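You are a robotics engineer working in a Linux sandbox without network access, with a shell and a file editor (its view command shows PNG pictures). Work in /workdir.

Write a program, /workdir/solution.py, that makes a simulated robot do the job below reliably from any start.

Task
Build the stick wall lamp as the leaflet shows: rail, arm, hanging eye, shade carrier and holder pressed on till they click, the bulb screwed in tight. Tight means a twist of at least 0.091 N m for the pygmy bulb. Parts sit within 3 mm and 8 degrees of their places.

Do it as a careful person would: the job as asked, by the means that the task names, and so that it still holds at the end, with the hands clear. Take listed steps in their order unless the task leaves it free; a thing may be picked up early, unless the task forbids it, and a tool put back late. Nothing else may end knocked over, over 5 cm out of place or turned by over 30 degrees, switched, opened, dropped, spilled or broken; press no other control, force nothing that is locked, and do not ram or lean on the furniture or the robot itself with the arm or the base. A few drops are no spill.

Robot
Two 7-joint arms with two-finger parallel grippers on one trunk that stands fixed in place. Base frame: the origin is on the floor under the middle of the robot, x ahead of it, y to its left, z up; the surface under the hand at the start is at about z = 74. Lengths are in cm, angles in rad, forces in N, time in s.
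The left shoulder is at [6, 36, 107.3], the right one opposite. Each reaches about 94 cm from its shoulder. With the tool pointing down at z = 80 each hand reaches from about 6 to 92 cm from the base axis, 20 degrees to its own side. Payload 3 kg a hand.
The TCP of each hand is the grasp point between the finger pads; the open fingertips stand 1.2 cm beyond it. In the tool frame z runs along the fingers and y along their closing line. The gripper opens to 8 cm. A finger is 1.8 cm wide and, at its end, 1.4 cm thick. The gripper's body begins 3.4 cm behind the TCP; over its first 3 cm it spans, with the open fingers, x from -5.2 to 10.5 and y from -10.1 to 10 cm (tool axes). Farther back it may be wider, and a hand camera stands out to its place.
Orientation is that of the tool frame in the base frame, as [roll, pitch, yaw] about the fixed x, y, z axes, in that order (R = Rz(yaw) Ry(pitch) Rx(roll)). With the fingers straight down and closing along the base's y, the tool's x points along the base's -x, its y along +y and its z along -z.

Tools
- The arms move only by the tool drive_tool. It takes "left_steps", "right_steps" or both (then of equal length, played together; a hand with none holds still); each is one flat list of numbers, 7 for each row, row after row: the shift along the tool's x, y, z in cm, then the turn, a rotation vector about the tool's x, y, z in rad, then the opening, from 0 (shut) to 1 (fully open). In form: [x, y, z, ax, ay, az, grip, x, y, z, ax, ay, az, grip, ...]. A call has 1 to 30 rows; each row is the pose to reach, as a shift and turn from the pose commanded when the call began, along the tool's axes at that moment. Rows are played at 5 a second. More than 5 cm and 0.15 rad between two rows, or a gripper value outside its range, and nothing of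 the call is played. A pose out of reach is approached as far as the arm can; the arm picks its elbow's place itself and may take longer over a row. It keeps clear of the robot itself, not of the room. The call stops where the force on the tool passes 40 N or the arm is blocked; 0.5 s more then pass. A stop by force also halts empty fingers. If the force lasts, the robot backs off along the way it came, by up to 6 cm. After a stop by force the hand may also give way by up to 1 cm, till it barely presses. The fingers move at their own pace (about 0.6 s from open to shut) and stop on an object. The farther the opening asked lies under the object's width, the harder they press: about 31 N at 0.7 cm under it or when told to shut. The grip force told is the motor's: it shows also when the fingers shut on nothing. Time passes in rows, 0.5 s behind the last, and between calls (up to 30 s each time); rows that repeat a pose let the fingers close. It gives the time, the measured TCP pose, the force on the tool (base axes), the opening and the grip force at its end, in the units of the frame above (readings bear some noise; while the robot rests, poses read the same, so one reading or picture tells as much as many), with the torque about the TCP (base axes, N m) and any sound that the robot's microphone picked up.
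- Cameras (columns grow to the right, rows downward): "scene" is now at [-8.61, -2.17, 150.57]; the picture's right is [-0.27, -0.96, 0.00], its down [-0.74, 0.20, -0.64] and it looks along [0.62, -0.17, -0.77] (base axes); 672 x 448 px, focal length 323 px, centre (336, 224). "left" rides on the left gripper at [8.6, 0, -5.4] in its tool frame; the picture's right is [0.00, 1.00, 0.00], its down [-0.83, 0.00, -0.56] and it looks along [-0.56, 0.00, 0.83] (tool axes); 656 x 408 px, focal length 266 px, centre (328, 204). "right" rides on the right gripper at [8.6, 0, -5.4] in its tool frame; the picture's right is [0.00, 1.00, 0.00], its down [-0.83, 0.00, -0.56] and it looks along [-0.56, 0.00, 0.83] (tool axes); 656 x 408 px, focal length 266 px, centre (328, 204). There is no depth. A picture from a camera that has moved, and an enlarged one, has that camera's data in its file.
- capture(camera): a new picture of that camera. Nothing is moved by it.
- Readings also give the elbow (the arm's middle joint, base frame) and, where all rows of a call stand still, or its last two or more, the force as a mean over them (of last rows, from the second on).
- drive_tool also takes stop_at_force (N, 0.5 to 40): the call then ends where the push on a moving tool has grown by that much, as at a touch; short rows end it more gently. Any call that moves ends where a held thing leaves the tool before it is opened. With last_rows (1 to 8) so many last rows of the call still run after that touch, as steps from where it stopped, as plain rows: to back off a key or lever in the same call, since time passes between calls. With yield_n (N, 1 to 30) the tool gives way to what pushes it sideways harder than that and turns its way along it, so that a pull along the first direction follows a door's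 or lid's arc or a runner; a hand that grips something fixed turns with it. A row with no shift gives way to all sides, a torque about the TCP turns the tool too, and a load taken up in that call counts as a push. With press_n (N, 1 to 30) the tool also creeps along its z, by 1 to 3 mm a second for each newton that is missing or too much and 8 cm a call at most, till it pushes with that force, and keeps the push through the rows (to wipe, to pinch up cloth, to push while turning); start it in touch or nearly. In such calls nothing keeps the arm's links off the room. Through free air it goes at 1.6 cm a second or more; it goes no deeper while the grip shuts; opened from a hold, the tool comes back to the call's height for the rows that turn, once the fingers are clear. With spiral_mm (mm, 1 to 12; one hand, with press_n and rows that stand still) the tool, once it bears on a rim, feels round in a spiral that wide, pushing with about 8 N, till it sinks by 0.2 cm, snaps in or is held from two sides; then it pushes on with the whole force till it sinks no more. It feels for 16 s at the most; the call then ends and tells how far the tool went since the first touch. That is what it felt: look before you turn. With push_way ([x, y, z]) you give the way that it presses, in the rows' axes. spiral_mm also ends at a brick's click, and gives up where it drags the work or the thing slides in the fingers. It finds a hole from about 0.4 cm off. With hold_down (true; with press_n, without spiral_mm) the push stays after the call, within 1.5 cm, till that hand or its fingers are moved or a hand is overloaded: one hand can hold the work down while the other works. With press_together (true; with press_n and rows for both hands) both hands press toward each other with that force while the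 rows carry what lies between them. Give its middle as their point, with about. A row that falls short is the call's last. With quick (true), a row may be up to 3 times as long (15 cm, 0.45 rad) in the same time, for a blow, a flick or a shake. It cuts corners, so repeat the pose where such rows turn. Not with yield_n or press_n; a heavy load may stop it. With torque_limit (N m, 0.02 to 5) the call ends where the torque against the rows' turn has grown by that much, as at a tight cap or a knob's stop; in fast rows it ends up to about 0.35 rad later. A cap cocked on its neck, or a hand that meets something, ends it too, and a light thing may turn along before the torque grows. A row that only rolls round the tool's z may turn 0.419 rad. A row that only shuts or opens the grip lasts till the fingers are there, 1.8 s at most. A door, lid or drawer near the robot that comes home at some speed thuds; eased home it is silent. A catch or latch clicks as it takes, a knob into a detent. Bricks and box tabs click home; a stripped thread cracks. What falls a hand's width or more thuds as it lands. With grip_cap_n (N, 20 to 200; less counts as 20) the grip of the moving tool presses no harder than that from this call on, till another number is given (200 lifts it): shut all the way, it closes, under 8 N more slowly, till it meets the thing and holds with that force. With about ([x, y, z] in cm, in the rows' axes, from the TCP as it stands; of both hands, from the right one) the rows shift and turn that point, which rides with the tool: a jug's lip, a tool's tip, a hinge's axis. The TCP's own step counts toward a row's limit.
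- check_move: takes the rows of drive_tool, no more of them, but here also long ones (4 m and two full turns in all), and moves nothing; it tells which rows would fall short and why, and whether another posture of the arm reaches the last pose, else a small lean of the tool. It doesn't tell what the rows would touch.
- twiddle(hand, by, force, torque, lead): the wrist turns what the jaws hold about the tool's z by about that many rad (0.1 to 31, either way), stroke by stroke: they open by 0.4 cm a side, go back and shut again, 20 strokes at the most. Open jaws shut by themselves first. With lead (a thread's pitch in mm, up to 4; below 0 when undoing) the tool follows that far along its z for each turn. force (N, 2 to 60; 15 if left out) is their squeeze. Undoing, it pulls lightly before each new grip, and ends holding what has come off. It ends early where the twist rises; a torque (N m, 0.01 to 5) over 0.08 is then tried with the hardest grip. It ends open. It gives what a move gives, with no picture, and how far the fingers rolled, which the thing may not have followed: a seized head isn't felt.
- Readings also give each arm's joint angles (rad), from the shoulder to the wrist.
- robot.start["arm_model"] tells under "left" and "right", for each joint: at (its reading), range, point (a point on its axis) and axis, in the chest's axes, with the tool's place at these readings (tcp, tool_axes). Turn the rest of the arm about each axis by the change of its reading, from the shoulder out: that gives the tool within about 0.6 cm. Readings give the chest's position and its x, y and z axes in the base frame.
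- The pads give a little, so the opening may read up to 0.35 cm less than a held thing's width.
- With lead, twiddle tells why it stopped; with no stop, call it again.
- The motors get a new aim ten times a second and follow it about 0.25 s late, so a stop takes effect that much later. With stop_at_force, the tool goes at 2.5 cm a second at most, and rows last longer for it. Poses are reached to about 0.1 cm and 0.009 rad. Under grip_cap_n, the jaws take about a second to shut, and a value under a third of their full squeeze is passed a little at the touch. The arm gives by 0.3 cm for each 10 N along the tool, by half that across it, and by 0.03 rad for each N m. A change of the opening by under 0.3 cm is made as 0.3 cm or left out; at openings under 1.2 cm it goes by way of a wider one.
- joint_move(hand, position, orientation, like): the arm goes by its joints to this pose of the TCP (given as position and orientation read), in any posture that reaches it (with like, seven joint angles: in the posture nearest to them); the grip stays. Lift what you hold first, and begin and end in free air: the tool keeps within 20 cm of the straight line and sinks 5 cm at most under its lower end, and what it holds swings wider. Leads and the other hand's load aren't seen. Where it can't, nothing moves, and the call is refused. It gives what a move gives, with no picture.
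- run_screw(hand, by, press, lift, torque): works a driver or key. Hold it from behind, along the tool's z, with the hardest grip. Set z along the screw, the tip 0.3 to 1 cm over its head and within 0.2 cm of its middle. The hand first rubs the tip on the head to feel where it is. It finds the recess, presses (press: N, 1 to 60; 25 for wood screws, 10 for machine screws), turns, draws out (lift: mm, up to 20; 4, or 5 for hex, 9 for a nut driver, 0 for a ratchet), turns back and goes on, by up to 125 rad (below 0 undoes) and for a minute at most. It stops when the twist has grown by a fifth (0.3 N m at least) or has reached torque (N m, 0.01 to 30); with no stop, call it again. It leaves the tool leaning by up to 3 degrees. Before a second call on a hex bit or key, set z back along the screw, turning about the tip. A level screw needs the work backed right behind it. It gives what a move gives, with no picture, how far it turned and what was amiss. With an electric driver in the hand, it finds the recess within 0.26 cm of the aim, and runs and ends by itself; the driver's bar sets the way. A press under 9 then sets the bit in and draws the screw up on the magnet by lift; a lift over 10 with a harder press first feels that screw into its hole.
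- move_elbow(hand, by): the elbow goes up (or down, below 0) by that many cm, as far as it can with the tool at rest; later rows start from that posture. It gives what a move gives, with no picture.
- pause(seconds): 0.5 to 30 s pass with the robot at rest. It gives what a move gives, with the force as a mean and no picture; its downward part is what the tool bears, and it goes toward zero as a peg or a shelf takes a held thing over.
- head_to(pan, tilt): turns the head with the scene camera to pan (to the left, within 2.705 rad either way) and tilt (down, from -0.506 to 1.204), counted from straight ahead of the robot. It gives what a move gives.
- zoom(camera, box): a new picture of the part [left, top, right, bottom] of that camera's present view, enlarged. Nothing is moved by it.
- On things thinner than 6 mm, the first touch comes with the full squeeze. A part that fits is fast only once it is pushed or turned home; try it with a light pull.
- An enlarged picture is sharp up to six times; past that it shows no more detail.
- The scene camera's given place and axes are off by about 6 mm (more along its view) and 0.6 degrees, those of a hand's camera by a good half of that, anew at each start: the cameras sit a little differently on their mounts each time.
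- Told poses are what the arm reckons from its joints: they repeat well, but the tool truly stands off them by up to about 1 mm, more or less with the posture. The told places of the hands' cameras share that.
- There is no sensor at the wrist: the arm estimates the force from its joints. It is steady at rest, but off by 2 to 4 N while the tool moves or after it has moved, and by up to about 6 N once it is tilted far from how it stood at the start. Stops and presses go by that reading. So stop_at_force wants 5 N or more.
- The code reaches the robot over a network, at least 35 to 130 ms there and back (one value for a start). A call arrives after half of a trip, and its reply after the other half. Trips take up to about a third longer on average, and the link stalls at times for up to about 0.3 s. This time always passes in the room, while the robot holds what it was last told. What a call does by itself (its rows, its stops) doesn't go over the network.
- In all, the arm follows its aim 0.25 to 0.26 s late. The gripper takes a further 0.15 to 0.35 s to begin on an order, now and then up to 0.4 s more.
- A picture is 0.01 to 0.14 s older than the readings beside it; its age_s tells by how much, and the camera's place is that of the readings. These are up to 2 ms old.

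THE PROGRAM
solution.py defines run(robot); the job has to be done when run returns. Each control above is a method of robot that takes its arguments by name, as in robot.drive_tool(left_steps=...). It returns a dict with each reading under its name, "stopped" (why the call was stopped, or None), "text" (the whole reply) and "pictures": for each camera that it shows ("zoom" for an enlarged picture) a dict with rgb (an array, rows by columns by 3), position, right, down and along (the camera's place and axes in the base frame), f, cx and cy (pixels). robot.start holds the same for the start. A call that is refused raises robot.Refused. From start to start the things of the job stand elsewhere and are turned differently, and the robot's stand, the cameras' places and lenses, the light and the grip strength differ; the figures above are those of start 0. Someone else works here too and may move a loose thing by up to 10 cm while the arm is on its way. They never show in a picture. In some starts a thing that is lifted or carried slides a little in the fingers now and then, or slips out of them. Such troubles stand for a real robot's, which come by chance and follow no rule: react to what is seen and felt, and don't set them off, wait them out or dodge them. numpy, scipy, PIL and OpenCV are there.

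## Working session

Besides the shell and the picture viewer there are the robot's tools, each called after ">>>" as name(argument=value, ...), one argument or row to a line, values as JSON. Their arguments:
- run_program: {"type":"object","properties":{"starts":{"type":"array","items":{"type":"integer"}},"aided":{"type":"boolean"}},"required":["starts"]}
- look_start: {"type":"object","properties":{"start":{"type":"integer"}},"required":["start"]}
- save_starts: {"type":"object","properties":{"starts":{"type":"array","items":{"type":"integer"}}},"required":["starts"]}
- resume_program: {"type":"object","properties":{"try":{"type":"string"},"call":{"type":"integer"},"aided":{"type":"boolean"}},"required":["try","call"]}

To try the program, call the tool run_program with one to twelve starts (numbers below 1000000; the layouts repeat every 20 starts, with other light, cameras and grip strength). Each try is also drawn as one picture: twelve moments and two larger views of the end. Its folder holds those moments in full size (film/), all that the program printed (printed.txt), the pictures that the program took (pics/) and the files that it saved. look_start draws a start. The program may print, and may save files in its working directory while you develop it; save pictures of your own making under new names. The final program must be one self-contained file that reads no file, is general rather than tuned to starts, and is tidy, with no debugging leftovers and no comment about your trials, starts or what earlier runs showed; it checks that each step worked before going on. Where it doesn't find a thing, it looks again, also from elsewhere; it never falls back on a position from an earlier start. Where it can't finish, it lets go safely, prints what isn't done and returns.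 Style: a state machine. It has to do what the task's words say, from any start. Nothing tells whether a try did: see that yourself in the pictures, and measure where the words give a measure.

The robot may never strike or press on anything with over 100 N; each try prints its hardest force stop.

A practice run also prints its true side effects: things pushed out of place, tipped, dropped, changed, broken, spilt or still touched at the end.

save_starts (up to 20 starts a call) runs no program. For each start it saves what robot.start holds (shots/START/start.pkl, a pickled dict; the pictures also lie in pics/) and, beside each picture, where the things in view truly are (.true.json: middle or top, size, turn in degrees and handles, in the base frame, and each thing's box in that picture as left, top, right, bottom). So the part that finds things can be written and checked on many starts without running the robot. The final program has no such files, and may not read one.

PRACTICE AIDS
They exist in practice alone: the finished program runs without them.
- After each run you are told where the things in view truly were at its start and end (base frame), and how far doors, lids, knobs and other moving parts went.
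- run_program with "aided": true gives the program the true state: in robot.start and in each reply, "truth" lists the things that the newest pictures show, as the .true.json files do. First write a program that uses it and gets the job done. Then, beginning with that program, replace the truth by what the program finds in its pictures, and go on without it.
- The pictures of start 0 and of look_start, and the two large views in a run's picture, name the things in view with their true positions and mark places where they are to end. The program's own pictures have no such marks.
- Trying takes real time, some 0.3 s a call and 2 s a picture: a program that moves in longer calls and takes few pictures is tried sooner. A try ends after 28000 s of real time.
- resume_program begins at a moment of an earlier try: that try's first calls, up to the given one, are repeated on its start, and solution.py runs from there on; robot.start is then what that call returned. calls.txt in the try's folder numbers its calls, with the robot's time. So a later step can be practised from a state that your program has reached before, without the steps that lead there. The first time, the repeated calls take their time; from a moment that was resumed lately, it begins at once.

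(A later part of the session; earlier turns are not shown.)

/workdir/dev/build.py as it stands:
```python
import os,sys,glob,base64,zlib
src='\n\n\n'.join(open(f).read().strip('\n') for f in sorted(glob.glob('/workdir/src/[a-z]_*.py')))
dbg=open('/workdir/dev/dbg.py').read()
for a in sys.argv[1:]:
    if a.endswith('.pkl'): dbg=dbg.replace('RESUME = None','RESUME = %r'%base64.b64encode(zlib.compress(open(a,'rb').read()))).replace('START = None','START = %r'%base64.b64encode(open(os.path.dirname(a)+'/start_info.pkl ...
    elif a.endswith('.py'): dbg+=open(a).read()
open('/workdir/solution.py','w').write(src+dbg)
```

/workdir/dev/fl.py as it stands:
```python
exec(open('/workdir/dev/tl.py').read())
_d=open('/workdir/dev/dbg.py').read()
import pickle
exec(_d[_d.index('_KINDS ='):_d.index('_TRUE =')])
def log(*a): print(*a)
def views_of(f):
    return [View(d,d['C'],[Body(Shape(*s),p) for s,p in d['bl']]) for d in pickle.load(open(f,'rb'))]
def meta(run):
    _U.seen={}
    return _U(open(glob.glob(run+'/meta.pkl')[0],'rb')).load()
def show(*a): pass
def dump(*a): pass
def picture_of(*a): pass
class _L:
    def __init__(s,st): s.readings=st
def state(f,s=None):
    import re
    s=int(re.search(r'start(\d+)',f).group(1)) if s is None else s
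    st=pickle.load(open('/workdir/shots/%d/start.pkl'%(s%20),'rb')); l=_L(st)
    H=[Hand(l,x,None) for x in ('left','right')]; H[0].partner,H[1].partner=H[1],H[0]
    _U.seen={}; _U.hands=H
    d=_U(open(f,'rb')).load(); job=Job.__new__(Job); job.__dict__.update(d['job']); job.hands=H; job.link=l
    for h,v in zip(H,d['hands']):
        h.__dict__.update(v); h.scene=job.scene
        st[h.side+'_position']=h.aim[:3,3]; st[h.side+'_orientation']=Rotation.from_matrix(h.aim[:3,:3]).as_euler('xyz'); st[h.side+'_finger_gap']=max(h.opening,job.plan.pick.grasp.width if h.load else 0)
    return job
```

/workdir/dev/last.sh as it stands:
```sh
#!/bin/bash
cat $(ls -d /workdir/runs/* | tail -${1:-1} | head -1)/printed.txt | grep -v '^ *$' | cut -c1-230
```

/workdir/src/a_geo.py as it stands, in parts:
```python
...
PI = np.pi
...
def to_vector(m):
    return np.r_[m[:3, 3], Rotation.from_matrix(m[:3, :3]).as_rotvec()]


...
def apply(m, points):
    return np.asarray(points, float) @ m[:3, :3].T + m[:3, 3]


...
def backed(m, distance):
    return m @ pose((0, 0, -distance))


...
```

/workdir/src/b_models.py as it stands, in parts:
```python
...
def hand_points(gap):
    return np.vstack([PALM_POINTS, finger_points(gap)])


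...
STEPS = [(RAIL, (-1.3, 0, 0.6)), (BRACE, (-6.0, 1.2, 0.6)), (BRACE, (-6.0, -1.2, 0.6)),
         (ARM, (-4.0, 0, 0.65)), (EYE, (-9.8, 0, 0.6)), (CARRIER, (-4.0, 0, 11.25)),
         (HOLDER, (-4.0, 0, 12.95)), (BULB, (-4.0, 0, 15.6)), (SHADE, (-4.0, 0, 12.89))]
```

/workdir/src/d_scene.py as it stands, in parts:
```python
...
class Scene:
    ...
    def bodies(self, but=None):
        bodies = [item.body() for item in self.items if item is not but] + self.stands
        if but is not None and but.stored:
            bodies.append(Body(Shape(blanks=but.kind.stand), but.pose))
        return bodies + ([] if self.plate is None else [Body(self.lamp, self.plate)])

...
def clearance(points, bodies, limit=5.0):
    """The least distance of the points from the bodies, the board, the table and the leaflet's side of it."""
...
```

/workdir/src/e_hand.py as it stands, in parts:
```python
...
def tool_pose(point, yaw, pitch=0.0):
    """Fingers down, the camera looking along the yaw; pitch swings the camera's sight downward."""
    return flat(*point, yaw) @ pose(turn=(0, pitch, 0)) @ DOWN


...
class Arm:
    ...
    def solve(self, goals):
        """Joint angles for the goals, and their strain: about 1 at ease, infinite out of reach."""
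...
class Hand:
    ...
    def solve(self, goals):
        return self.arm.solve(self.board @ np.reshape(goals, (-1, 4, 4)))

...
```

```bash
cd /workdir && cat > dev/t25.py <<'EOF'
exec(open('/workdir/dev/fl.py').read())
for s in (14,15,18,19):
  job=state(glob.glob('/workdir/runs/033_start%d/st_*_8_steady.pkl'%s)[0]); scene=job.scene; hand=job.hands[0]
  barrel=apply(scene.plate,STEPS[7][1]); bodies=scene.bodies(); points=hand_points(6.0)
  print(s,to_vector(hand.board), 'now', hand.solve(hand.tool)[0])
  for aside in (0.3,0,-0.15,-0.3,-0.5):
    goal = tool_pose(barrel, aside, -PI/2)
    way = [backed(goal, back) for back in (13, 0)]
    q,c=hand.solve(way)
    print(' ',aside,np.round([clearance(apply(stop, points), bodies) for stop in way],2),c.round(1),q[0].round(2),q[1].round(2))
EOF
python3 dev/t25.py
```

```text
14 [ 44.764 -11.301  75.948   0.001   0.     -1.617] now [[ 0.522 -0.289  0.341  2.689  1.679  0.218 -1.777]]
  0.3 [3.51 0.01] [3.2 3. ] [ 0.21  0.25  0.14  2.66  2.15  1.41 -2.97] [ 0.35  0.41  0.26  2.38  2.37  1.23 -2.97]
  0 [3.   0.11] [1.8 1.8] [ 0.03  0.4   0.21  2.41  1.72  1.43 -2.82] [ 0.21  0.5   0.33  2.25  1.95  1.26 -2.82]
  -0.15 [2.96 0.03] [1.4 1.5] [-0.06  0.49  0.29  2.26  1.52  1.44 -2.73] [ 0.13  0.55  0.39  2.17  1.74  1.27 -2.75]
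  -0.3 [0.97 0.02] [1.1 1.2] [-0.14  0.6   0.39  2.1   1.32  1.46 -2.63] [ 0.06  0.62  0.46  2.09  1.53  1.3  -2.67]
  -0.5 [-6.44 -0.21] [0.9 1. ] [-0.21  0.77  0.5   1.86  1.07  1.51 -2.49] [-0.02  0.73  0.54  1.96  1.26  1.35 -2.55]
15 [55.291 -3.962 75.839  0.     0.001 -1.621] now [[ 0.372 -0.156  0.118  2.56   1.404  0.405 -1.825]]
  0.3 [3.55 0.02] [1.9 1.9] [ 0.03  0.4   0.07  2.4   1.89  1.43 -2.83] [ 0.17  0.52  0.2   2.19  2.1   1.25 -2.82]
  0 [2.86 0.12] [1.2 1.3] [-0.17  0.58  0.23  2.1   1.49  1.47 -2.66] [ 0.01  0.62  0.32  2.03  1.68  1.3  -2.67]
  -0.15 [2.87 0.03] [1.1 1.2] [-0.25  0.69  0.32  1.92  1.3   1.5  -2.56] [-0.05  0.7   0.38  1.93  1.48  1.34 -2.59]
  -0.3 [0.78 0.03] [1.  1.1] [-0.29  0.82  0.41  1.73  1.11  1.56 -2.45] [-0.11  0.78  0.44  1.82  1.29  1.39 -2.5 ]
  -0.5 [-6.64 -0.4 ] [1.3 1.1] [-0.28  1.03  0.5   1.41  0.89  1.69 -2.3 ] [-0.14  0.9   0.51  1.66  1.06  1.5  -2.39]
18 [44.527 -7.191 76.008 -0.002 -0.    -1.594] now [[ 0.509 -0.394  0.274  2.788  1.616  0.27  -1.756]]
  0.3 [3.63 0.02] [3.3 2.9] [ 0.16  0.22  0.07  2.72  2.07  1.46 -2.97] [ 0.31  0.36  0.23  2.46  2.33  1.29 -2.96]
  0 [2.84 0.12] [1.8 1.8] [-0.02  0.37  0.16  2.45  1.65  1.48 -2.83] [ 0.17  0.44  0.28  2.33  1.91  1.32 -2.83]
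  -0.15 [2.87 0.02] [1.4 1.5] [-0.11  0.46  0.24  2.3   1.47  1.5  -2.75] [ 0.1   0.5   0.33  2.25  1.71  1.34 -2.76]
  -0.3 [0.6  0.01] [1.1 1.3] [-0.18  0.57  0.33  2.14  1.29  1.52 -2.66] [ 0.03  0.56  0.39  2.16  1.52  1.37 -2.69]
  -0.5 [-6.81 -0.58] [1.  1.1] [-0.25  0.73  0.45  1.91  1.06  1.57 -2.52] [-0.05  0.67  0.48  2.03  1.27  1.42 -2.59]
19 [54.363 -6.977 75.978 -0.    -0.001 -1.57 ] now [[ 0.404 -0.154  0.202  2.557  1.495  0.305 -1.782]]
  0.3 [3.63 0.02] [2.2 2.2] [ 0.06  0.37  0.13  2.46  2.02  1.38 -2.87] [ 0.2   0.51  0.25  2.19  2.21  1.19 -2.87]
  0 [2.79 0.12] [1.3 1.4] [-0.15  0.54  0.27  2.17  1.59  1.41 -2.7 ] [ 0.03  0.62  0.37  2.05  1.78  1.23 -2.71]
  -0.15 [2.85 0.01] [1.1 1.2] [-0.23  0.65  0.36  2.01  1.39  1.43 -2.6 ] [-0.04  0.69  0.44  1.96  1.57  1.26 -2.62]
  -0.3 [0.48 0.01] [1.  1.1] [-0.29  0.78  0.45  1.82  1.18  1.47 -2.49] [-0.1   0.77  0.5   1.86  1.36  1.3  -2.53]
  -0.5 [-6.93 -0.7 ] [1.1 1. ] [-0.3   0.97  0.54  1.53  0.94  1.58 -2.33] [-0.14  0.89  0.57  1.7   1.1   1.4  -2.41]
```

>>> resume_program(
  try="033_start19",
  call=338,
  aided=true,
)

```text
start 19: the program ran to its end; ended at 654 s after 291 calls; force stops 0; side effects: none; picture: runs/034_start19/film.png
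truly, at the start (base frame, cm): slatted back plate middle [56.4, -7.0, 76.6], turned -90.0 degrees; triangle brace middle [54.9, 11.5, 79.1], turned -90.0 degrees; triangle brace middle [61.9, 11.5, 79.1], turned -90.0 degrees; drum shade middle [59.9, -36.5, 81.6], turned -90.0 degrees; notched rail middle [45.9, 13.5, 77.2], turned -90.0 degrees; forked arm middle [60.4, 22.0, 81.8], turned -90.0 degrees; hanging eye middle [49.9, 24.2, 76.5], turned -90.0 degrees; shade carrier middle [46.9, -26.0, 77.2], turned -90.0 degrees; ribbed bulb holder middle [58.9, -26.0, 78.1], turned -90.0 degrees; pygmy bulb middle [46.9, -36.5, 79.1], turned -90.0 degrees; green craft board middle [54.4, -7.0, 76.1], turned -90.0 degrees; stick wall lamp leaflet middle [84.8, -7.4, 87.3], turned -91.0 degrees
truly, at the end (base frame, cm): slatted back plate middle [56.3, -6.9, 76.6], turned -89.0 degrees; triangle brace middle [54.6, -0.9, 79.7], turned -89.0 degrees; triangle brace middle [57.4, -0.9, 79.7], turned -89.0 degrees; drum shade middle [56.2, -3.0, 94.5], turned -90.0 degrees; notched rail middle [56.2, -5.6, 77.0], turned -89.0 degrees; forked arm middle [56.2, -2.9, 82.5], turned -90.0 degrees; hanging eye middle [56.1, 4.1, 77.1], turned -89.0 degrees; shade carrier middle [56.2, -2.9, 88.5], turned -90.0 degrees; ribbed bulb holder middle [56.2, -2.9, 91.1], turned -89.0 degrees; pygmy bulb middle [56.1, -2.9, 94.3], turned 133.0 degrees; green craft board middle [54.4, -7.0, 76.1], turned -90.0 degrees; stick wall lamp leaflet middle [84.8, -7.4, 87.3], turned -91.0 degrees
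0.41  1.31  1.99  2.84 -0.57 -3.42] [49.59, 9.44, 101.8] [-0.4, 0.8, -1.4] [[56.3, -6.9], [56.2, -2.9]]
Setback: the left hand cannot rise
Not done: the last check of the braces
--------------------------------------------------------------------------------------------------------------------------------------------------------------------------------------------------------------------------------------------------------------------------------------------------------------------------------------------------------------------------------------------------------------------------------------------------------------------------------------------------------------------------------------------------------------------------------------------------------------------------------------------------------------------------------------------------------------------------------------------------------------------------------------------------------------------------------------------------------------------------------------------------------------------------------------------------------------------------------------------------------------------------------------------------------------------------------------------------------------------------------------------------------------------------------------------------------------------------------------------------------------------------------------------------------------------------------------------------------------------------------------------------------------------------------------------------------------------------------------------------------------------------------------------------------------------------------------------------------------------------------------------------------------------------------------------------------------------------------------------------------------------------------------------------------------------------------------------------------------------------------------------------------------------------------------------------------------------------------------------------------------------------------------------------------------------------------------------------------------------------------------------------------------------------------------------------------------------------------------------------------------------------------------------------------------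------------------------------------------------------------------------------
real time 275 cpu 30
```

```bash
cd /workdir && dev/last.sh | grep -v "check row" | cut -c1-170 | head -60
```

```text
   339 steady R [-1.38  0.46  1.84  2.72 -0.02 -0.07 -0.66] [48.89, 9.35, 100.44] [-2.1, -0.4, -2.0] [[56.5, -7.0], [56.5, -2.9]]
   341 steady R [-1.38  0.46  1.84  2.72 -0.02 -0.07 -0.66] [48.89, 9.35, 100.44] [-1.9, -0.4, -2.0] [[56.5, -7.0], [56.5, -2.9]]
   342 steady L [-1.38  0.46  1.84  2.73 -0.02 -0.09 -0.66] [48.87, 9.35, 100.43] [-1.4, -0.7, -1.0] [[56.5, -7.0], [56.5, -2.9]]
   344 steady L [-1.36  1.7   1.3   2.66 -0.57 -0.05 -1.3 ] [51.7, 12.34, 100.47] [1.0, 1.9, -3.9] [[56.5, -7.0], [56.5, -2.9]]
   345 steady L [-1.36  1.73  1.3   2.6   0.43  0.   -2.31] [51.64, 12.34, 91.69] [0.6, 3.4, -3.3] [[56.5, -7.0], [56.5, -2.9]]
   346 steady L [-0.91  1.72  1.47  2.17  1.6   0.   -3.35] [55.21, 0.94, 91.6] [1.8, 1.9, -5.0] [[56.5, -7.0], [56.5, -2.9]]
steady -2.8415926535897933 shift [-0.052  0.092 -0.091] 0.6617141584798791
   349 steady L [-0.73  1.39  1.33  2.08  1.8   0.3  -3.32] [56.5, -2.89, 91.68] [0.5, 3.7, -2.6] [[56.5, -7.0], [56.5, -2.9]]
   350 steady L [-0.73  1.39  1.33  2.08  1.8   0.3  -3.32] [56.5, -2.89, 91.67] [0.4, 3.7, -2.6] [[56.5, -7.0], [56.5, -2.9]]
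   351 steady L [-0.73  1.39  1.33  2.08  1.8   0.3  -3.32] [56.5, -2.89, 91.68] [0.7, 3.7, -2.5] [[56.5, -7.0], [56.5, -2.9]]
axis [ 0.027 -0.056  0.067] 0.565222494471631
   354 tighten R [-0.73  1.39  1.33  2.08  1.8   0.3  -3.32] [56.5, -2.89, 91.67] [0.7, 3.7, -2.3] [[56.5, -7.0], [56.5, -2.9]]
   355 tighten R [-0.73  1.39  1.33  2.08  1.8   0.3  -3.32] [56.5, -2.89, 91.67] [0.7, 3.6, -2.3] [[56.5, -7.0], [56.5, -2.9]]
   356 tighten R [-0.73  1.39  1.33  2.08  1.8   0.3  -3.32] [56.53, -2.87, 91.68] [3.5, 3.5, -2.1] [[56.5, -7.0], [56.5, -2.9]]
   CHANGE call 357 pygmy bulb [56.4, -2.9, 94.3] 133.0 0 was [56.4, -2.9, 94.7] -47.0 1
   stopped the twist at the wrist rose to the torque asked for
   357 tighten R [-0.73  1.39  1.33  2.08  1.8   0.3  -3.31] [56.48, -2.91, 91.69] [-0.4, 2.8, -4.2] [[56.4, -6.9], [56.5, -2.9]]
twiddle the twist at the wrist rose to the torque asked for 9.163 7 [-4.084  1.973 19.772] [-0.4, 2.8, -4.2] [1.6, -1.0, 0.8]
   stopped the twist at the wrist rose to the torque asked for
   358 tighten R [-0.73  1.39  1.33  2.08  1.8   0.3  -3.31] [56.48, -2.9, 91.69] [0.7, 2.3, -4.5] [[56.4, -6.9], [56.5, -2.9]]
twiddle the twist at the wrist rose to the torque asked for 0.035 2 [-4.074  1.993 19.792] [0.7, 2.3, -4.5] [2.4, -1.9, 0.9]
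   359 tighten R [-0.73  1.39  1.33  2.08  1.8   0.3  -3.31] [56.48, -2.9, 91.69] [0.6, 2.2, -4.5] [[56.4, -6.9], [56.5, -2.9]]
   360 tighten R [-0.73  1.39  1.33  2.08  1.8   0.3  -3.31] [56.48, -2.9, 91.69] [0.4, 2.4, -4.5] [[56.4, -6.9], [56.5, -2.9]]
   361 tighten L [-0.73  1.38  1.33  2.08  1.8   0.3  -3.31] [56.49, -2.89, 91.69] [0.6, 2.4, -4.0] [[56.4, -6.9], [56.5, -2.9]]
   CHANGE call 362 triangle brace [54.6, -0.9, 79.7] -89.0 8 was [57.7, -0.9, 79.7] -90.0 0
   CHANGE call 362 hanging eye [56.1, 4.1, 77.1] -89.0 0 was [56.6, 4.1, 77.1] -90.0 0
   362 tighten L [-0.73  1.38  1.33  2.08  1.8   0.3  -3.31] [56.49, -2.89, 91.69] [0.6, 2.4, -4.3] [[56.3, -6.9], [56.2, -3.0]]
   363 tighten L [-0.73  1.38  1.33  2.08  1.8   0.3  -3.31] [56.49, -2.89, 91.69] [0.6, 2.2, -4.5] [[56.3, -6.9], [56.2, -2.9]]
   364 tighten L [-1.21  1.23  1.32  2.47  1.44  0.42 -3.  ] [51.73, 12.36, 91.67] [1.6, 2.3, -3.7] [[56.3, -6.9], [56.2, -2.9]]
tight 9.198 0
===== shade 533.8
   367 approach L [-1.28  1.17  1.48  2.51  1.49  0.38 -2.9 ] [51.73, 12.35, 97.71] [0.7, 3.1, -5.7] [[56.3, -6.9], [56.2, -2.9]]
   368 approach L [-0.95  0.56  1.63  2.31  2.21 -0.25 -2.83] [48.91, 9.26, 97.81] [-1.1, 1.5, -2.6] [[56.3, -6.9], [56.2, -2.9]]
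   369 approach R [-0.95  0.56  1.63  2.31  2.21 -0.25 -2.83] [48.92, 9.26, 97.81] [-1.0, 1.5, -2.7] [[56.3, -6.9], [56.2, -2.9]]
   371 approach R [-0.95  0.56  1.63  2.31  2.21 -0.25 -2.83] [48.92, 9.25, 97.81] [-1.2, 1.2, -2.8] [[56.3, -6.9], [56.2, -2.9]]
   372 approach R [-0.95  0.56  1.63  2.31  2.21 -0.25 -2.83] [48.92, 9.26, 97.81] [-0.7, 1.1, -3.4] [[56.3, -6.9], [56.2, -2.9]]
plan right c0.2 lean 0.00 sw 0.99 w 5.60 at [0.  0.  9.6] -> right c0.1 lean 0.01 sw 0.97 w 5.60 at [0.  0.  9.6] 
sight [-0.019  0.003  0.026  0.     0.    -0.019] 0.71/192
   375 pick R [-0.95  0.56  1.63  2.31  2.21 -0.25 -2.83] [48.92, 9.25, 97.8] [-0.9, 0.5, -3.6] [[56.3, -6.9], [56.2, -2.9]]
   376 pick R [-0.95  0.56  1.63  2.31  2.21 -0.25 -2.83] [48.93, 9.25, 97.8] [-1.0, 0.7, -3.6] [[56.3, -6.9], [56.2, -2.9]]
at [ 0.018 -0.028  0.012  0.    -0.001 -0.001] False 8.399999999999997
   377 pick R [-0.95  0.56  1.63  2.31  2.21 -0.25 -2.83] [48.92, 9.26, 97.81] [-1.1, 0.7, -3.5] [[56.3, -6.9], [56.2, -2.9]]
gap 5.62 for 5.6
   378 pick R [-0.95  0.56  1.63  2.31  2.21 -0.25 -2.83] [48.92, 9.25, 97.8] [-1.0, 0.7, -3.7] [[56.3, -6.9], [56.2, -2.9]]
   381 carry R [-0.95  0.56  1.63  2.31  2.21 -0.25 -2.83] [48.92, 9.27, 97.8] [-1.2, 0.8, -3.5] [[56.3, -6.9], [56.2, -2.9]]
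   383 carry R [-0.95  0.56  1.63  2.31  2.21 -0.25 -2.83] [48.92, 9.25, 97.8] [-1.5, 0.0, -3.2] [[56.3, -6.9], [56.2, -2.9]]
   384 carry R [-0.95  0.56  1.63  2.31  2.21 -0.25 -2.83] [48.92, 9.28, 97.8] [-0.6, 0.0, -2.7] [[56.3, -6.9], [56.2, -2.9]]
measure: slid [-0.044 -0.001 -0.053 -0.005  0.006  0.004] sup 0.70/224 lamp [-0.032  1.764  0.032 -0.    -0.     0.002] sup 0.59/163
off [-0.231  0.137 10.326  0.002 -0.006 -0.006]
   388 align R [-0.95  0.56  1.63  2.31  2.21 -0.25 -2.83] [48.92, 9.26, 97.8] [-0.7, 0.0, -2.6] [[56.3, -6.9], [56.2, -2.9]]
   389 align R [-0.95  0.56  1.63  2.31  2.21 -0.25 -2.83] [48.91, 9.26, 97.81] [-0.8, 0.1, -2.5] [[56.3, -6.9], [56.2, -2.9]]
measure: slid [ 0.023  0.014  0.011 -0.001 -0.005 -0.006] sup 0.83/185 lamp [ 0.003  1.763  0.067 -0.001 -0.002  0.002] sup 0.72/113
off [ 0.049 -0.036  1.898 -0.003 -0.001  0.   ]
   393 align R [-0.95  0.56  1.63  2.31  2.21 -0.25 -2.83] [48.92, 9.26, 97.81] [-0.7, 0.0, -2.5] [[56.3, -6.9], [56.2, -2.9]]
   394 insert R [-0.95  0.56  1.63  2.31  2.21 -0.25 -2.83] [48.91, 9.26, 97.81] [-0.5, -0.1, -2.4] [[56.3, -6.9], [56.2, -2.9]]
in [-0.017  0.006  0.018 -0.003 -0.001  0.   ] [0.3, -0.7, 6.2] 5
   395 release R [-0.95  0.56  1.63  2.31  2.21 -0.25 -2.83] [48.92, 9.25, 97.81] [-0.6, 0.1, -2.3] [[56.3, -6.9], [56.2, -2.9]]
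   396 release R [-0.95  0.56  1.63  2.31  2.21 -0.25 -2.83] [48.92, 9.25, 97.8] [-0.7, 0.0, -2.4] [[56.3, -6.9], [56.2, -2.9]]
inspect (array([ 0.015,  0.023, -0.001,  0.001,  0.008, -0.003]), '0.81/201') lamp [-0.015  1.76   0.004] 0.68
   401 review L [-0.69  0.63  1.45  2.09  2.34 -0.58 -2.99] [49.7, 9.47, 97.79] [0.6, 0.6, -2.0] [[56.3, -6.9], [56.2, -2.9]]
```

```bash
cd /workdir && wc -l src/*.py dev/dbg.py dev/build.py && cat src/a_geo.py src/b_models.py
```

```text
   101 src/a_geo.py
   301 src/b_models.py
   211 src/c_fit.py
   166 src/d_board.py
    95 src/d_fallen.py
   106 src/d_scene.py
   332 src/e_hand.py
   198 src/e_plan.py
   583 src/f_job.py
   126 dev/dbg.py
     7 dev/build.py
  2226 total
"""Builds the stick wall lamp with two arms.

Lengths are in cm.  Unless said otherwise, poses are 4x4 matrices in the frame of the craft
board: origin in the middle of its top, x along its long side to the robot's right, y away
from the robot, z up.
"""
import itertools
from dataclasses import dataclass, field
from functools import lru_cache

import cv2
import numpy as np
from scipy import ndimage
from scipy.optimize import least_squares
from scipy.spatial import ConvexHull
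from scipy.spatial.transform import Rotation

PI = np.pi
X, Y, Z = np.eye(3)


# ---------------------------------------------------------------------------- poses

def pose(shift=(0, 0, 0), turn=(0, 0, 0)):
    m = np.eye(4)
    m[:3, :3] = Rotation.from_rotvec(turn).as_matrix()
    m[:3, 3] = shift
    return m


def flat(x, y, z=0.0, yaw=0.0):
    return pose((x, y, z), (0, 0, yaw))


def from_vector(v):
    return pose(v[:3], v[3:6])


def to_vector(m):
    return np.r_[m[:3, 3], Rotation.from_matrix(m[:3, :3]).as_rotvec()]


def inverse(m):
    out = np.eye(4)
    out[:3, :3] = m[:3, :3].T
    out[:3, 3] = -m[:3, :3].T @ m[:3, 3]
    return out


def apply(m, points):
    return np.asarray(points, float) @ m[:3, :3].T + m[:3, 3]


def apart(a, b):
    """Distance and angle between two poses."""
    v = to_vector(inverse(a) @ b)
    return np.linalg.norm(v[:3]), np.linalg.norm(v[3:])


def between(a, b, share):
    return a @ from_vector(to_vector(inverse(a) @ b) * share)


def raised(m, height):
    return flat(0, 0, height) @ m


def backed(m, distance):
    return m @ pose((0, 0, -distance))


def aligning(a, b):
    """The least turn that takes direction a to direction b."""
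    return pose(turn=Rotation.align_vectors([b], [a])[0].as_rotvec())


def axes_at(point, y, z):
    """The pose with this y axis whose z axis comes nearest to z."""
    m = pose(point)
    x = unit(np.cross(y, z))
    m[:3, :3] = np.c_[x, y, np.cross(x, y)]
    return m


def yaw_of(m):
    return np.arctan2(m[1, 0], m[0, 0])


def unit(v):
    return v / np.maximum(np.linalg.norm(v, axis=-1, keepdims=True), 1e-9)


def lattice(*axes):
    return np.stack(np.meshgrid(*axes, indexing="ij"), -1).reshape(-1, len(axes))


def span(reach, step):
    n = int(np.ceil(reach / step - 1e-6))
    return np.arange(-n, n + 1) * step


# ---------------------------------------------------------------------------- shapes

def box(x0, x1, y0, y1, z0, z1):
    return lattice((x0, x1), (y0, y1), (z0, z1)).astype(float)


def square(half, z0, z1):
    return box(-half, half, -half, half, z0, z1)


def arc(a, b, radius, start=0.0, end=2 * PI, n=33):
    t = np.linspace(start, end, n)
    return np.c_[a + radius * np.cos(t), b + radius * np.sin(t)]


def level(outline, z):
    return np.c_[np.asarray(outline, float), np.full(len(outline), z)]


def frame(x, half, z):
    return level([(x - half, -half), (x + half, -half), (x + half, half), (x - half, half),
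                  (x - half, -half)], z)


def lathe(profile, x=0.0, n=32):
    return np.vstack([level(arc(x, 0, r, n=n + 1)[:-1], z) for r, z in profile])


def slab(outline, y0, y1):
    """An outline in the xz plane, drawn out along y."""
    return np.array([(x, y, z) for x, z in outline for y in (y0, y1)], float)


def stick(a, b, y0, y1, radius=0.475):
    """A lolly stick with round ends about the points a and b of the xz plane."""
    t = np.arctan2(b[1] - a[1], b[0] - a[0])
    return slab(np.vstack([arc(*b, radius, t - PI / 2, t + PI / 2, 11),
                           arc(*a, radius, t + PI / 2, t + 3 * PI / 2, 11)]), y0, y1)


class Shape:
    """A union of convex solids, with the points on its edges that a camera can pick out.

    Marks are further lines on its surface, blanks are solids whose edges do not show, and
    glass hides nothing."""

    def __init__(self, solids=(), marks=(), blanks=(), glass=(), step=0.15):
        self.source = (solids, marks, blanks, glass)
        hulls = [ConvexHull(s) for s in (*glass, *solids, *blanks)]
        self.corners = [h.points[h.vertices] for h in hulls]
        self.planes = [np.unique(h.equations.round(5), axis=0) for h in hulls]
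        self.opaque = self.planes[len(glass):]
        self.low = np.vstack(self.corners).min(0)
        self.high = np.vstack(self.corners).max(0)
        self.middle = (self.low + self.high) / 2
        self.radius = np.linalg.norm(np.vstack(self.corners) - self.middle, axis=1).max()
        rows = [np.zeros((0, 13))]
        for k, hull in enumerate(hulls[:len(glass) + len(solids)]):
            edges = np.vstack([self._samples(*e, step) for e in self._edges(hull)])
            at, n1, n2 = edges[:, :3], edges[:, 6:9], edges[:, 9:12]
            filled = sum(self.holds(at + 0.02 * unit(way), skip=k).astype(int)
                         for way in (n1 - n2, n2 - n1, n1 + n2))
            rows.append(edges[filled % 2 == 0])
        for line in marks:
            rows += [self._samples(a, b, np.zeros(3), np.zeros(3), step)
                     for a, b in zip(line[:-1], line[1:])]
        rows = np.vstack(rows)
        self.at, self.along, self.n1, self.n2 = (rows[:, i:i + 3] for i in (0, 3, 6, 9))
        self.length = rows[:, 12]
        self.sharp = (self.n1 * self.n2).sum(1) < 0.85

    def bounds(self, margin=0.0):
        return box(*np.c_[self.low - margin, self.high + margin].ravel())

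    @staticmethod
    def _edges(hull):
        for i, j in itertools.product(range(len(hull.simplices)), range(3)):
            other = hull.neighbors[i, j]
            n1, n2 = hull.equations[i, :3], hull.equations[other, :3]
            if other > i and n1 @ n2 < 0.9999:
                yield (*hull.points[np.delete(hull.simplices[i], j)], n1, n2)

    @staticmethod
    def _samples(a, b, n1, n2, step):
        length = np.linalg.norm(b - a)
        n = max(1, round(length / step))
        at = a + np.outer((np.arange(n) + 0.5) / n, b - a)
        return np.c_[at, np.tile(np.r_[unit(b - a), n1, n2, length / n], (n, 1))]

    def distance(self, points, skip=None):
        """A lower bound of the distance to the surface; below zero inside."""
        out = np.full(len(points), np.inf)
        for k, (planes, corners) in enumerate(zip(self.planes, self.corners)):
            if k != skip:
                beyond = np.maximum(np.maximum(corners.min(0) - points, points - corners.max(0)), 0)
                far = np.linalg.norm(beyond, axis=1)
                near = (points @ planes[:, :3].T + planes[:, 3]).max(1)
                out = np.minimum(out, np.where(far > 0, np.maximum(far, near), near))
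        return out

    def holds(self, points, skip=None):
        return self.distance(points, skip) < 0

    def hides(self, points, eye):
        """Which of the points this shape hides from the eye."""
        rays = eye - points
        first = 0.04 / np.linalg.norm(rays, axis=1)
        hidden = np.zeros(len(points), bool)
        for planes in self.opaque:
            height = points @ planes[:, :3].T + planes[:, 3] + 0.012
            rate = rays @ planes[:, :3].T
            t = -height / np.where(np.abs(rate) < 1e-9, 1e-9, rate)
            enter = np.maximum(np.where(rate <= -1e-9, t, -np.inf).max(1), first)
            leave = np.minimum(np.where(rate > -1e-9, t, np.inf).min(1), 1.0)
            hidden |= enter < leave
        return hidden

    def outline(self, eye):
        """Indices of the creases and contours that face the eye."""
        rays = eye - self.at
        a, b = (rays * self.n1).sum(1), (rays * self.n2).sum(1)
        return np.nonzero(np.where(self.sharp, np.maximum(a, b) >= 0, a * b < 0))[0]


def plate_shape():
    def wall(x0, x1, inner, outer):
        lip = inner + 0.13 * np.sign(outer - inner)
        return np.vstack([box(x0, x1, inner, outer, 0.6, 1.07), box(x0, x1, lip, outer, 1.2, 1.2)])

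    solids = [lathe([(0.25, 0.6), (0.25, 1.3), (0.14, 1.45)], x, 16) for x in (-5.8, 3.2)]
    solids.append(np.vstack([square(0.25, 0.6, 1.35), square(0.13, 1.5, 1.5)]) + (-9.8, 0, 0))
    for side in (1, -1):
        solids += [wall(-8.85, -3.11, 1.43 * side, 1.76 * side),
                   wall(-8.85, -4.65, 0.96 * side, 0.62 * side),
                   box(-8.85, -8.54, 0.96 * side, 1.43 * side, 0.6, 1.19),
                   box(-3.46, -3.11, 1.05 * side, 1.43 * side, 0.6, 1.19)]
    ends = [level([(x, -5.1), (x, 5.1)], 0.6) for x in (-10.65, 10.65)]
    return Shape(solids, ends, [box(-10.65, 10.65, -5.55, 5.55, 0, 0.6)])


def rail_shape(*stand):
    left = np.vstack([arc(-5.225, 0.475, 0.475, PI / 2, 3 * PI / 2, 11),
                      [(-3.21, 0), (-3.21, 0.85), (-3.31, 0.95)]])
    right = np.vstack([arc(5.225, 0.475, 0.475, -PI / 2, PI / 2, 11),
                       [(-2.19, 0), (-2.19, 0.85), (-2.09, 0.95)]])
    holes = [frame(x, 0.29, z) for x in (-4.5, 4.5) for z in (0, 0.95)]
    return Shape([slab(left, -0.5, 0.5), slab(right, -0.5, 0.5), box(-3.21, -2.19, -0.5, 0.5, 0, 0.65), *stand],
                 holes)


def brace_shape(*stand):
    return Shape([box(-2.5, 2.5, -0.19, 0.19, 0, 0.95), box(1.55, 2.5, -0.19, 0.19, 0.95, 5.8),
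                  stick((-1.84, 0.8), (1.97, 6.0), -0.19, 0.19, 0.465), *stand])


def arm_shape(*stand):
    leg = np.vstack([arc(0, 0.475, 0.475, PI, 2 * PI, 11), [(0.475, 10.6), (-0.475, 10.6)]])
    tenon = np.vstack([box(-0.475, 0.475, -0.5, 0.5, 0.6, 11.68), box(-0.35, 0.35, -0.5, 0.5, 11.79, 11.79)])
    return Shape([slab(leg, 0.54, 0.93), slab(leg, -0.54, -0.93), tenon, *stand])


def eye_shape(*stand):
    ring = [level(arc(-2.05, 0, r, 0.45, 2 * PI - 0.45), 0.11) for r in (0.93, 0.72)]
    return Shape([square(0.59, 0, 1.18), box(-1.25, -0.59, -0.39, 0.39, 0, 0.2), *stand],
                 [frame(0, 0.29, 1.18), frame(0, 0.29, 0), *ring],
                 [lathe([(0.9, 0.05), (0.9, 0.1)], -2.05, 12)], step=0.08)


def carrier_shape(*stand):
    ring = lathe([(2.44, 1.64), (2.44, 2.35), (2.2, 2.65)])
    return Shape([square(0.93, 0, 1.24), square(2.89, 1.24, 1.64), ring, *stand], [frame(0, 1.04, 2.65)])


def holder_shape(*stand):
    barrel = lathe([(1.5, 0.9), (1.5, 4.22), (1.4, 4.3)])
    return Shape([square(0.9, 0, 0.9), barrel, *stand], [level(arc(0, 0, 0.9), 4.3)])


def bulb_shape(*stand):
    thread = lathe([(0.28, 0), (0.66, 0.5), (0.66, 1.6)], n=24)
    cap = lathe([(0.66, 1.6), (0.78, 1.85), (0.78, 2.3)], n=24)
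    glass = lathe([(0.72, 2.3), (1.0, 3.0), (1.22, 3.7), (1.28, 4.5), (1.16, 5.3), (0.85, 5.9),
                   (0.38, 6.32), (0.05, 6.43)], n=24)
    return Shape([thread, cap, *stand], glass=[glass])


def shade_shape(*stand):
    slat = stick((0, 0.47), (0, 10.92), 2.62, 2.8, 0.47)
    return Shape([*(apply(flat(0, 0, 0, k * PI / 8), slat) for k in range(16)), *stand], step=0.3)


def palm_boxes(pad=0.0):
    """The palm, camera and wrist in the tool frame."""
    sizes = [(-2.3, 2.3, -10.1, 10.1, -11, -3.4), (-5.2, -2.3, -1.8, 1.8, -8.4, -4.4),
             (2.3, 8.0, -1.5, 1.5, -10.0, -6.5), (7.4, 11.0, -1.5, 1.5, -8.5, -4.9),
             (-4.5, 4.5, -4.5, 4.5, -29, -11), (-3, 3, -9, -4.5, -15, -11)]
    return [box(*np.add(size, (-pad, pad) * 3)) for size in sizes]


def finger_boxes(gap):
    return [box(-half, half, side * gap / 2, side * (gap / 2 + thick), z0, z1)
            for side in (1, -1) for half, thick, z0, z1 in ((0.92, 1.42, -0.8, 1.2), (1.1, 2.3, -3.4, -0.8))]


def surface_points(boxes, step=1.0):
    points = []
    for corners in boxes:
        low, high = corners.min(0), corners.max(0)
        counts = np.ceil((high - low) / step).astype(int).clip(2) + 1
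        grid = lattice(*map(np.linspace, low, high, counts))
        points.append(grid[((grid == low) | (grid == high)).any(1)])
    return np.vstack(points)


PALM_POINTS = surface_points(palm_boxes(0.4), 1.5)


@lru_cache(64)
def finger_points(gap):
    return surface_points(finger_boxes(gap), 0.4)


def hand_points(gap):
    return np.vstack([PALM_POINTS, finger_points(gap)])


@lru_cache(64)
def hand_shape(gap):
    return Shape(blanks=palm_boxes() + finger_boxes(gap))


@dataclass(eq=False)
class Kind:
    """What is known of a part beforehand.  Its own frame has its origin in the middle of its foot."""
    name: str
    build: object            # makes its shape
    stand: tuple = ()        # solids of the stand that it is kept on
    stand_z: float = 0.0     # height of its foot when on the stand
    turns: int = 1           # it is the same after this share of a full turn
    sides: int = 2           # directions from which the fingers can close on it to fit it
    grips: tuple = ()        # where they do so, the best place first
    width: float = 0.0       # their gap on it
    lean: float = 0.45       # how far they may lean
    room: float = 1.0        # how much farther they open on each side
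    squeeze: float = 200     # limit of the grip force
    entry: float = 0.0       # its way from the first possible touch to its place
    hover: float = 1.0       # how far over that touch it is brought in
    clicks: bool = False
    sight: float = 3.0       # radius of the region about its foot that shows the fit
    rests: tuple = ()        # its directions that may point up once it has fallen
    pinches: tuple = ()      # ways to hold it then: middle, closing line (None across a round axis) and gap

    def __post_init__(self):
        self.shape = self.build()
        self.stored = self.build(*self.stand) if self.stand else self.shape
        self.round = self.sides > 4


PLATE = Kind("back plate", plate_shape)
RAIL = Kind(
    "rail", rail_shape, [box(x - 0.3, x + 0.3, -1.2, 1.2, -0.8, 0) for x in (-3.2, 3.2)], 0.8,
    grips=[(0, 0, 1.45), (0, 0, 1.7), (1.4, 0, 1.45), (2.6, 0, 1.45)], width=0.95, entry=0.85, clicks=True, sight=6.0,
    rests=(Z, -Z, Y, -Y), pinches=[((x, 0, 0.475), line, 0.93) for x in (-4.6, -1, 1, 3, 4.6) for line in (Y, Z)])
BRACE = Kind(
    "brace", brace_shape, [box(-2.96, 2.96, -0.62, 0.62, 0, 0.8)],
    grips=[(1.6, 0, 6.0), (-0.4, 0, 3.4)], width=0.35, lean=0.9, room=0.42, entry=0.6, sight=4.0,
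    rests=(Y, -Y, Z, -X, (0.81, 0, -0.59)),
    pinches=[((0, 0, 0.5), X, 4.95), ((1.97, 0, 3.23), Z, 6.42), ((0.72, 0, 1.3), (0.807, 0, -0.591), 4.38),
             ((-1.6, 0, 0.8), Y, 0.35), ((2.0, 0, 0.6), Y, 0.35), ((1.8, 0, 5.4), Y, 0.35)])
ARM = Kind(
    "arm", arm_shape, [box(-1.1, 1.1, -1.57, 1.57, 0, 2.4)], turns=2,
    grips=[(0, 0, 9.8)], width=1.82, entry=6.45, clicks=True, sight=7.0, rests=(X, Y, Z, -Z),
    pinches=[((0, 0, z), line, gap) for z in (1.2, 3.5, 6, 9.5) for line, gap in ((Y, 1.82), (X, 0.91))])
EYE = Kind(
    "hanging eye", eye_shape, [square(0.21, 0, 0.7)],
    grips=[(-0.25, 0, 1.55), (0.1, 0, 1.8)], width=1.12, room=0.7, entry=0.9, clicks=True, rests=(Z, -Z, Y, -Y, -X),
    pinches=[((0, 0, 0.6), Y, 1.12), ((0, 0, 0.6), Z, 1.12), ((-2.1, 0, 0.1), Y, 1.8), ((-2.3, 0, 0.1), Z, 0.17)])
CARRIER = Kind(
    "shade carrier", carrier_shape, [square(0.45, 0, 1.0)], turns=4, sides=4,
    grips=[(0, 0, 1.8), (0, 0, 2.2)], width=5.71, lean=0.75, entry=1.2, clicks=True, sight=4.5,
    rests=(Z, -Z, (0.54, 0, 0.84), X),
    pinches=[((0, 0, z), line, gap) for z, gap in ((1.44, 5.71), (0.6, 1.82)) for line in (X, Y)])
HOLDER = Kind(
    "holder", holder_shape, [square(1.65, -0.1, 0.9)], 0.1, turns=4, sides=16,
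    grips=[(0, 0, 3.3), (0, 0, 3.9)], width=2.9, lean=1.05, entry=0.95, clicks=True, sight=4.0, rests=(Z, -Z, X, X + Y),
    pinches=[((0, 0, 1.5), None, 2.9), ((0, 0, 3.3), None, 2.9), ((0, 0, 0.4), X, 1.76), ((0, 0, 0.4), Y, 1.76)])
BULB = Kind(
    "bulb", bulb_shape, [lathe([(1.5, 0), (1.5, 1.7)], n=24)], turns=16, sides=16,
    grips=[(0, 0, 4.4)], width=2.45, lean=0, squeeze=20, entry=1.65, rests=(Z, (0.99, 0, 0.156)),
    pinches=[((0, 0, 1.5), None, 1.42), ((0, 0, 4.4), None, 2.45)])
SHADE = Kind(
    "shade", shade_shape, [lathe([(2.25, 0), (2.25, 0.6)])], turns=16, sides=16,
    grips=[(0, 0, 9.6)], width=5.6, squeeze=20, entry=1.0, hover=9.3, sight=5.0, rests=(Z, X),
    pinches=[((0, 0, z), None, 5.6) for z in (1.8, 5.7, 9.6)])

# The leaflet's steps: each part with its place on the back plate.
STEPS = [(RAIL, (-1.3, 0, 0.6)), (BRACE, (-6.0, 1.2, 0.6)), (BRACE, (-6.0, -1.2, 0.6)),
         (ARM, (-4.0, 0, 0.65)), (EYE, (-9.8, 0, 0.6)), (CARRIER, (-4.0, 0, 11.25)),
         (HOLDER, (-4.0, 0, 12.95)), (BULB, (-4.0, 0, 15.6)), (SHADE, (-4.0, 0, 12.89))]
```

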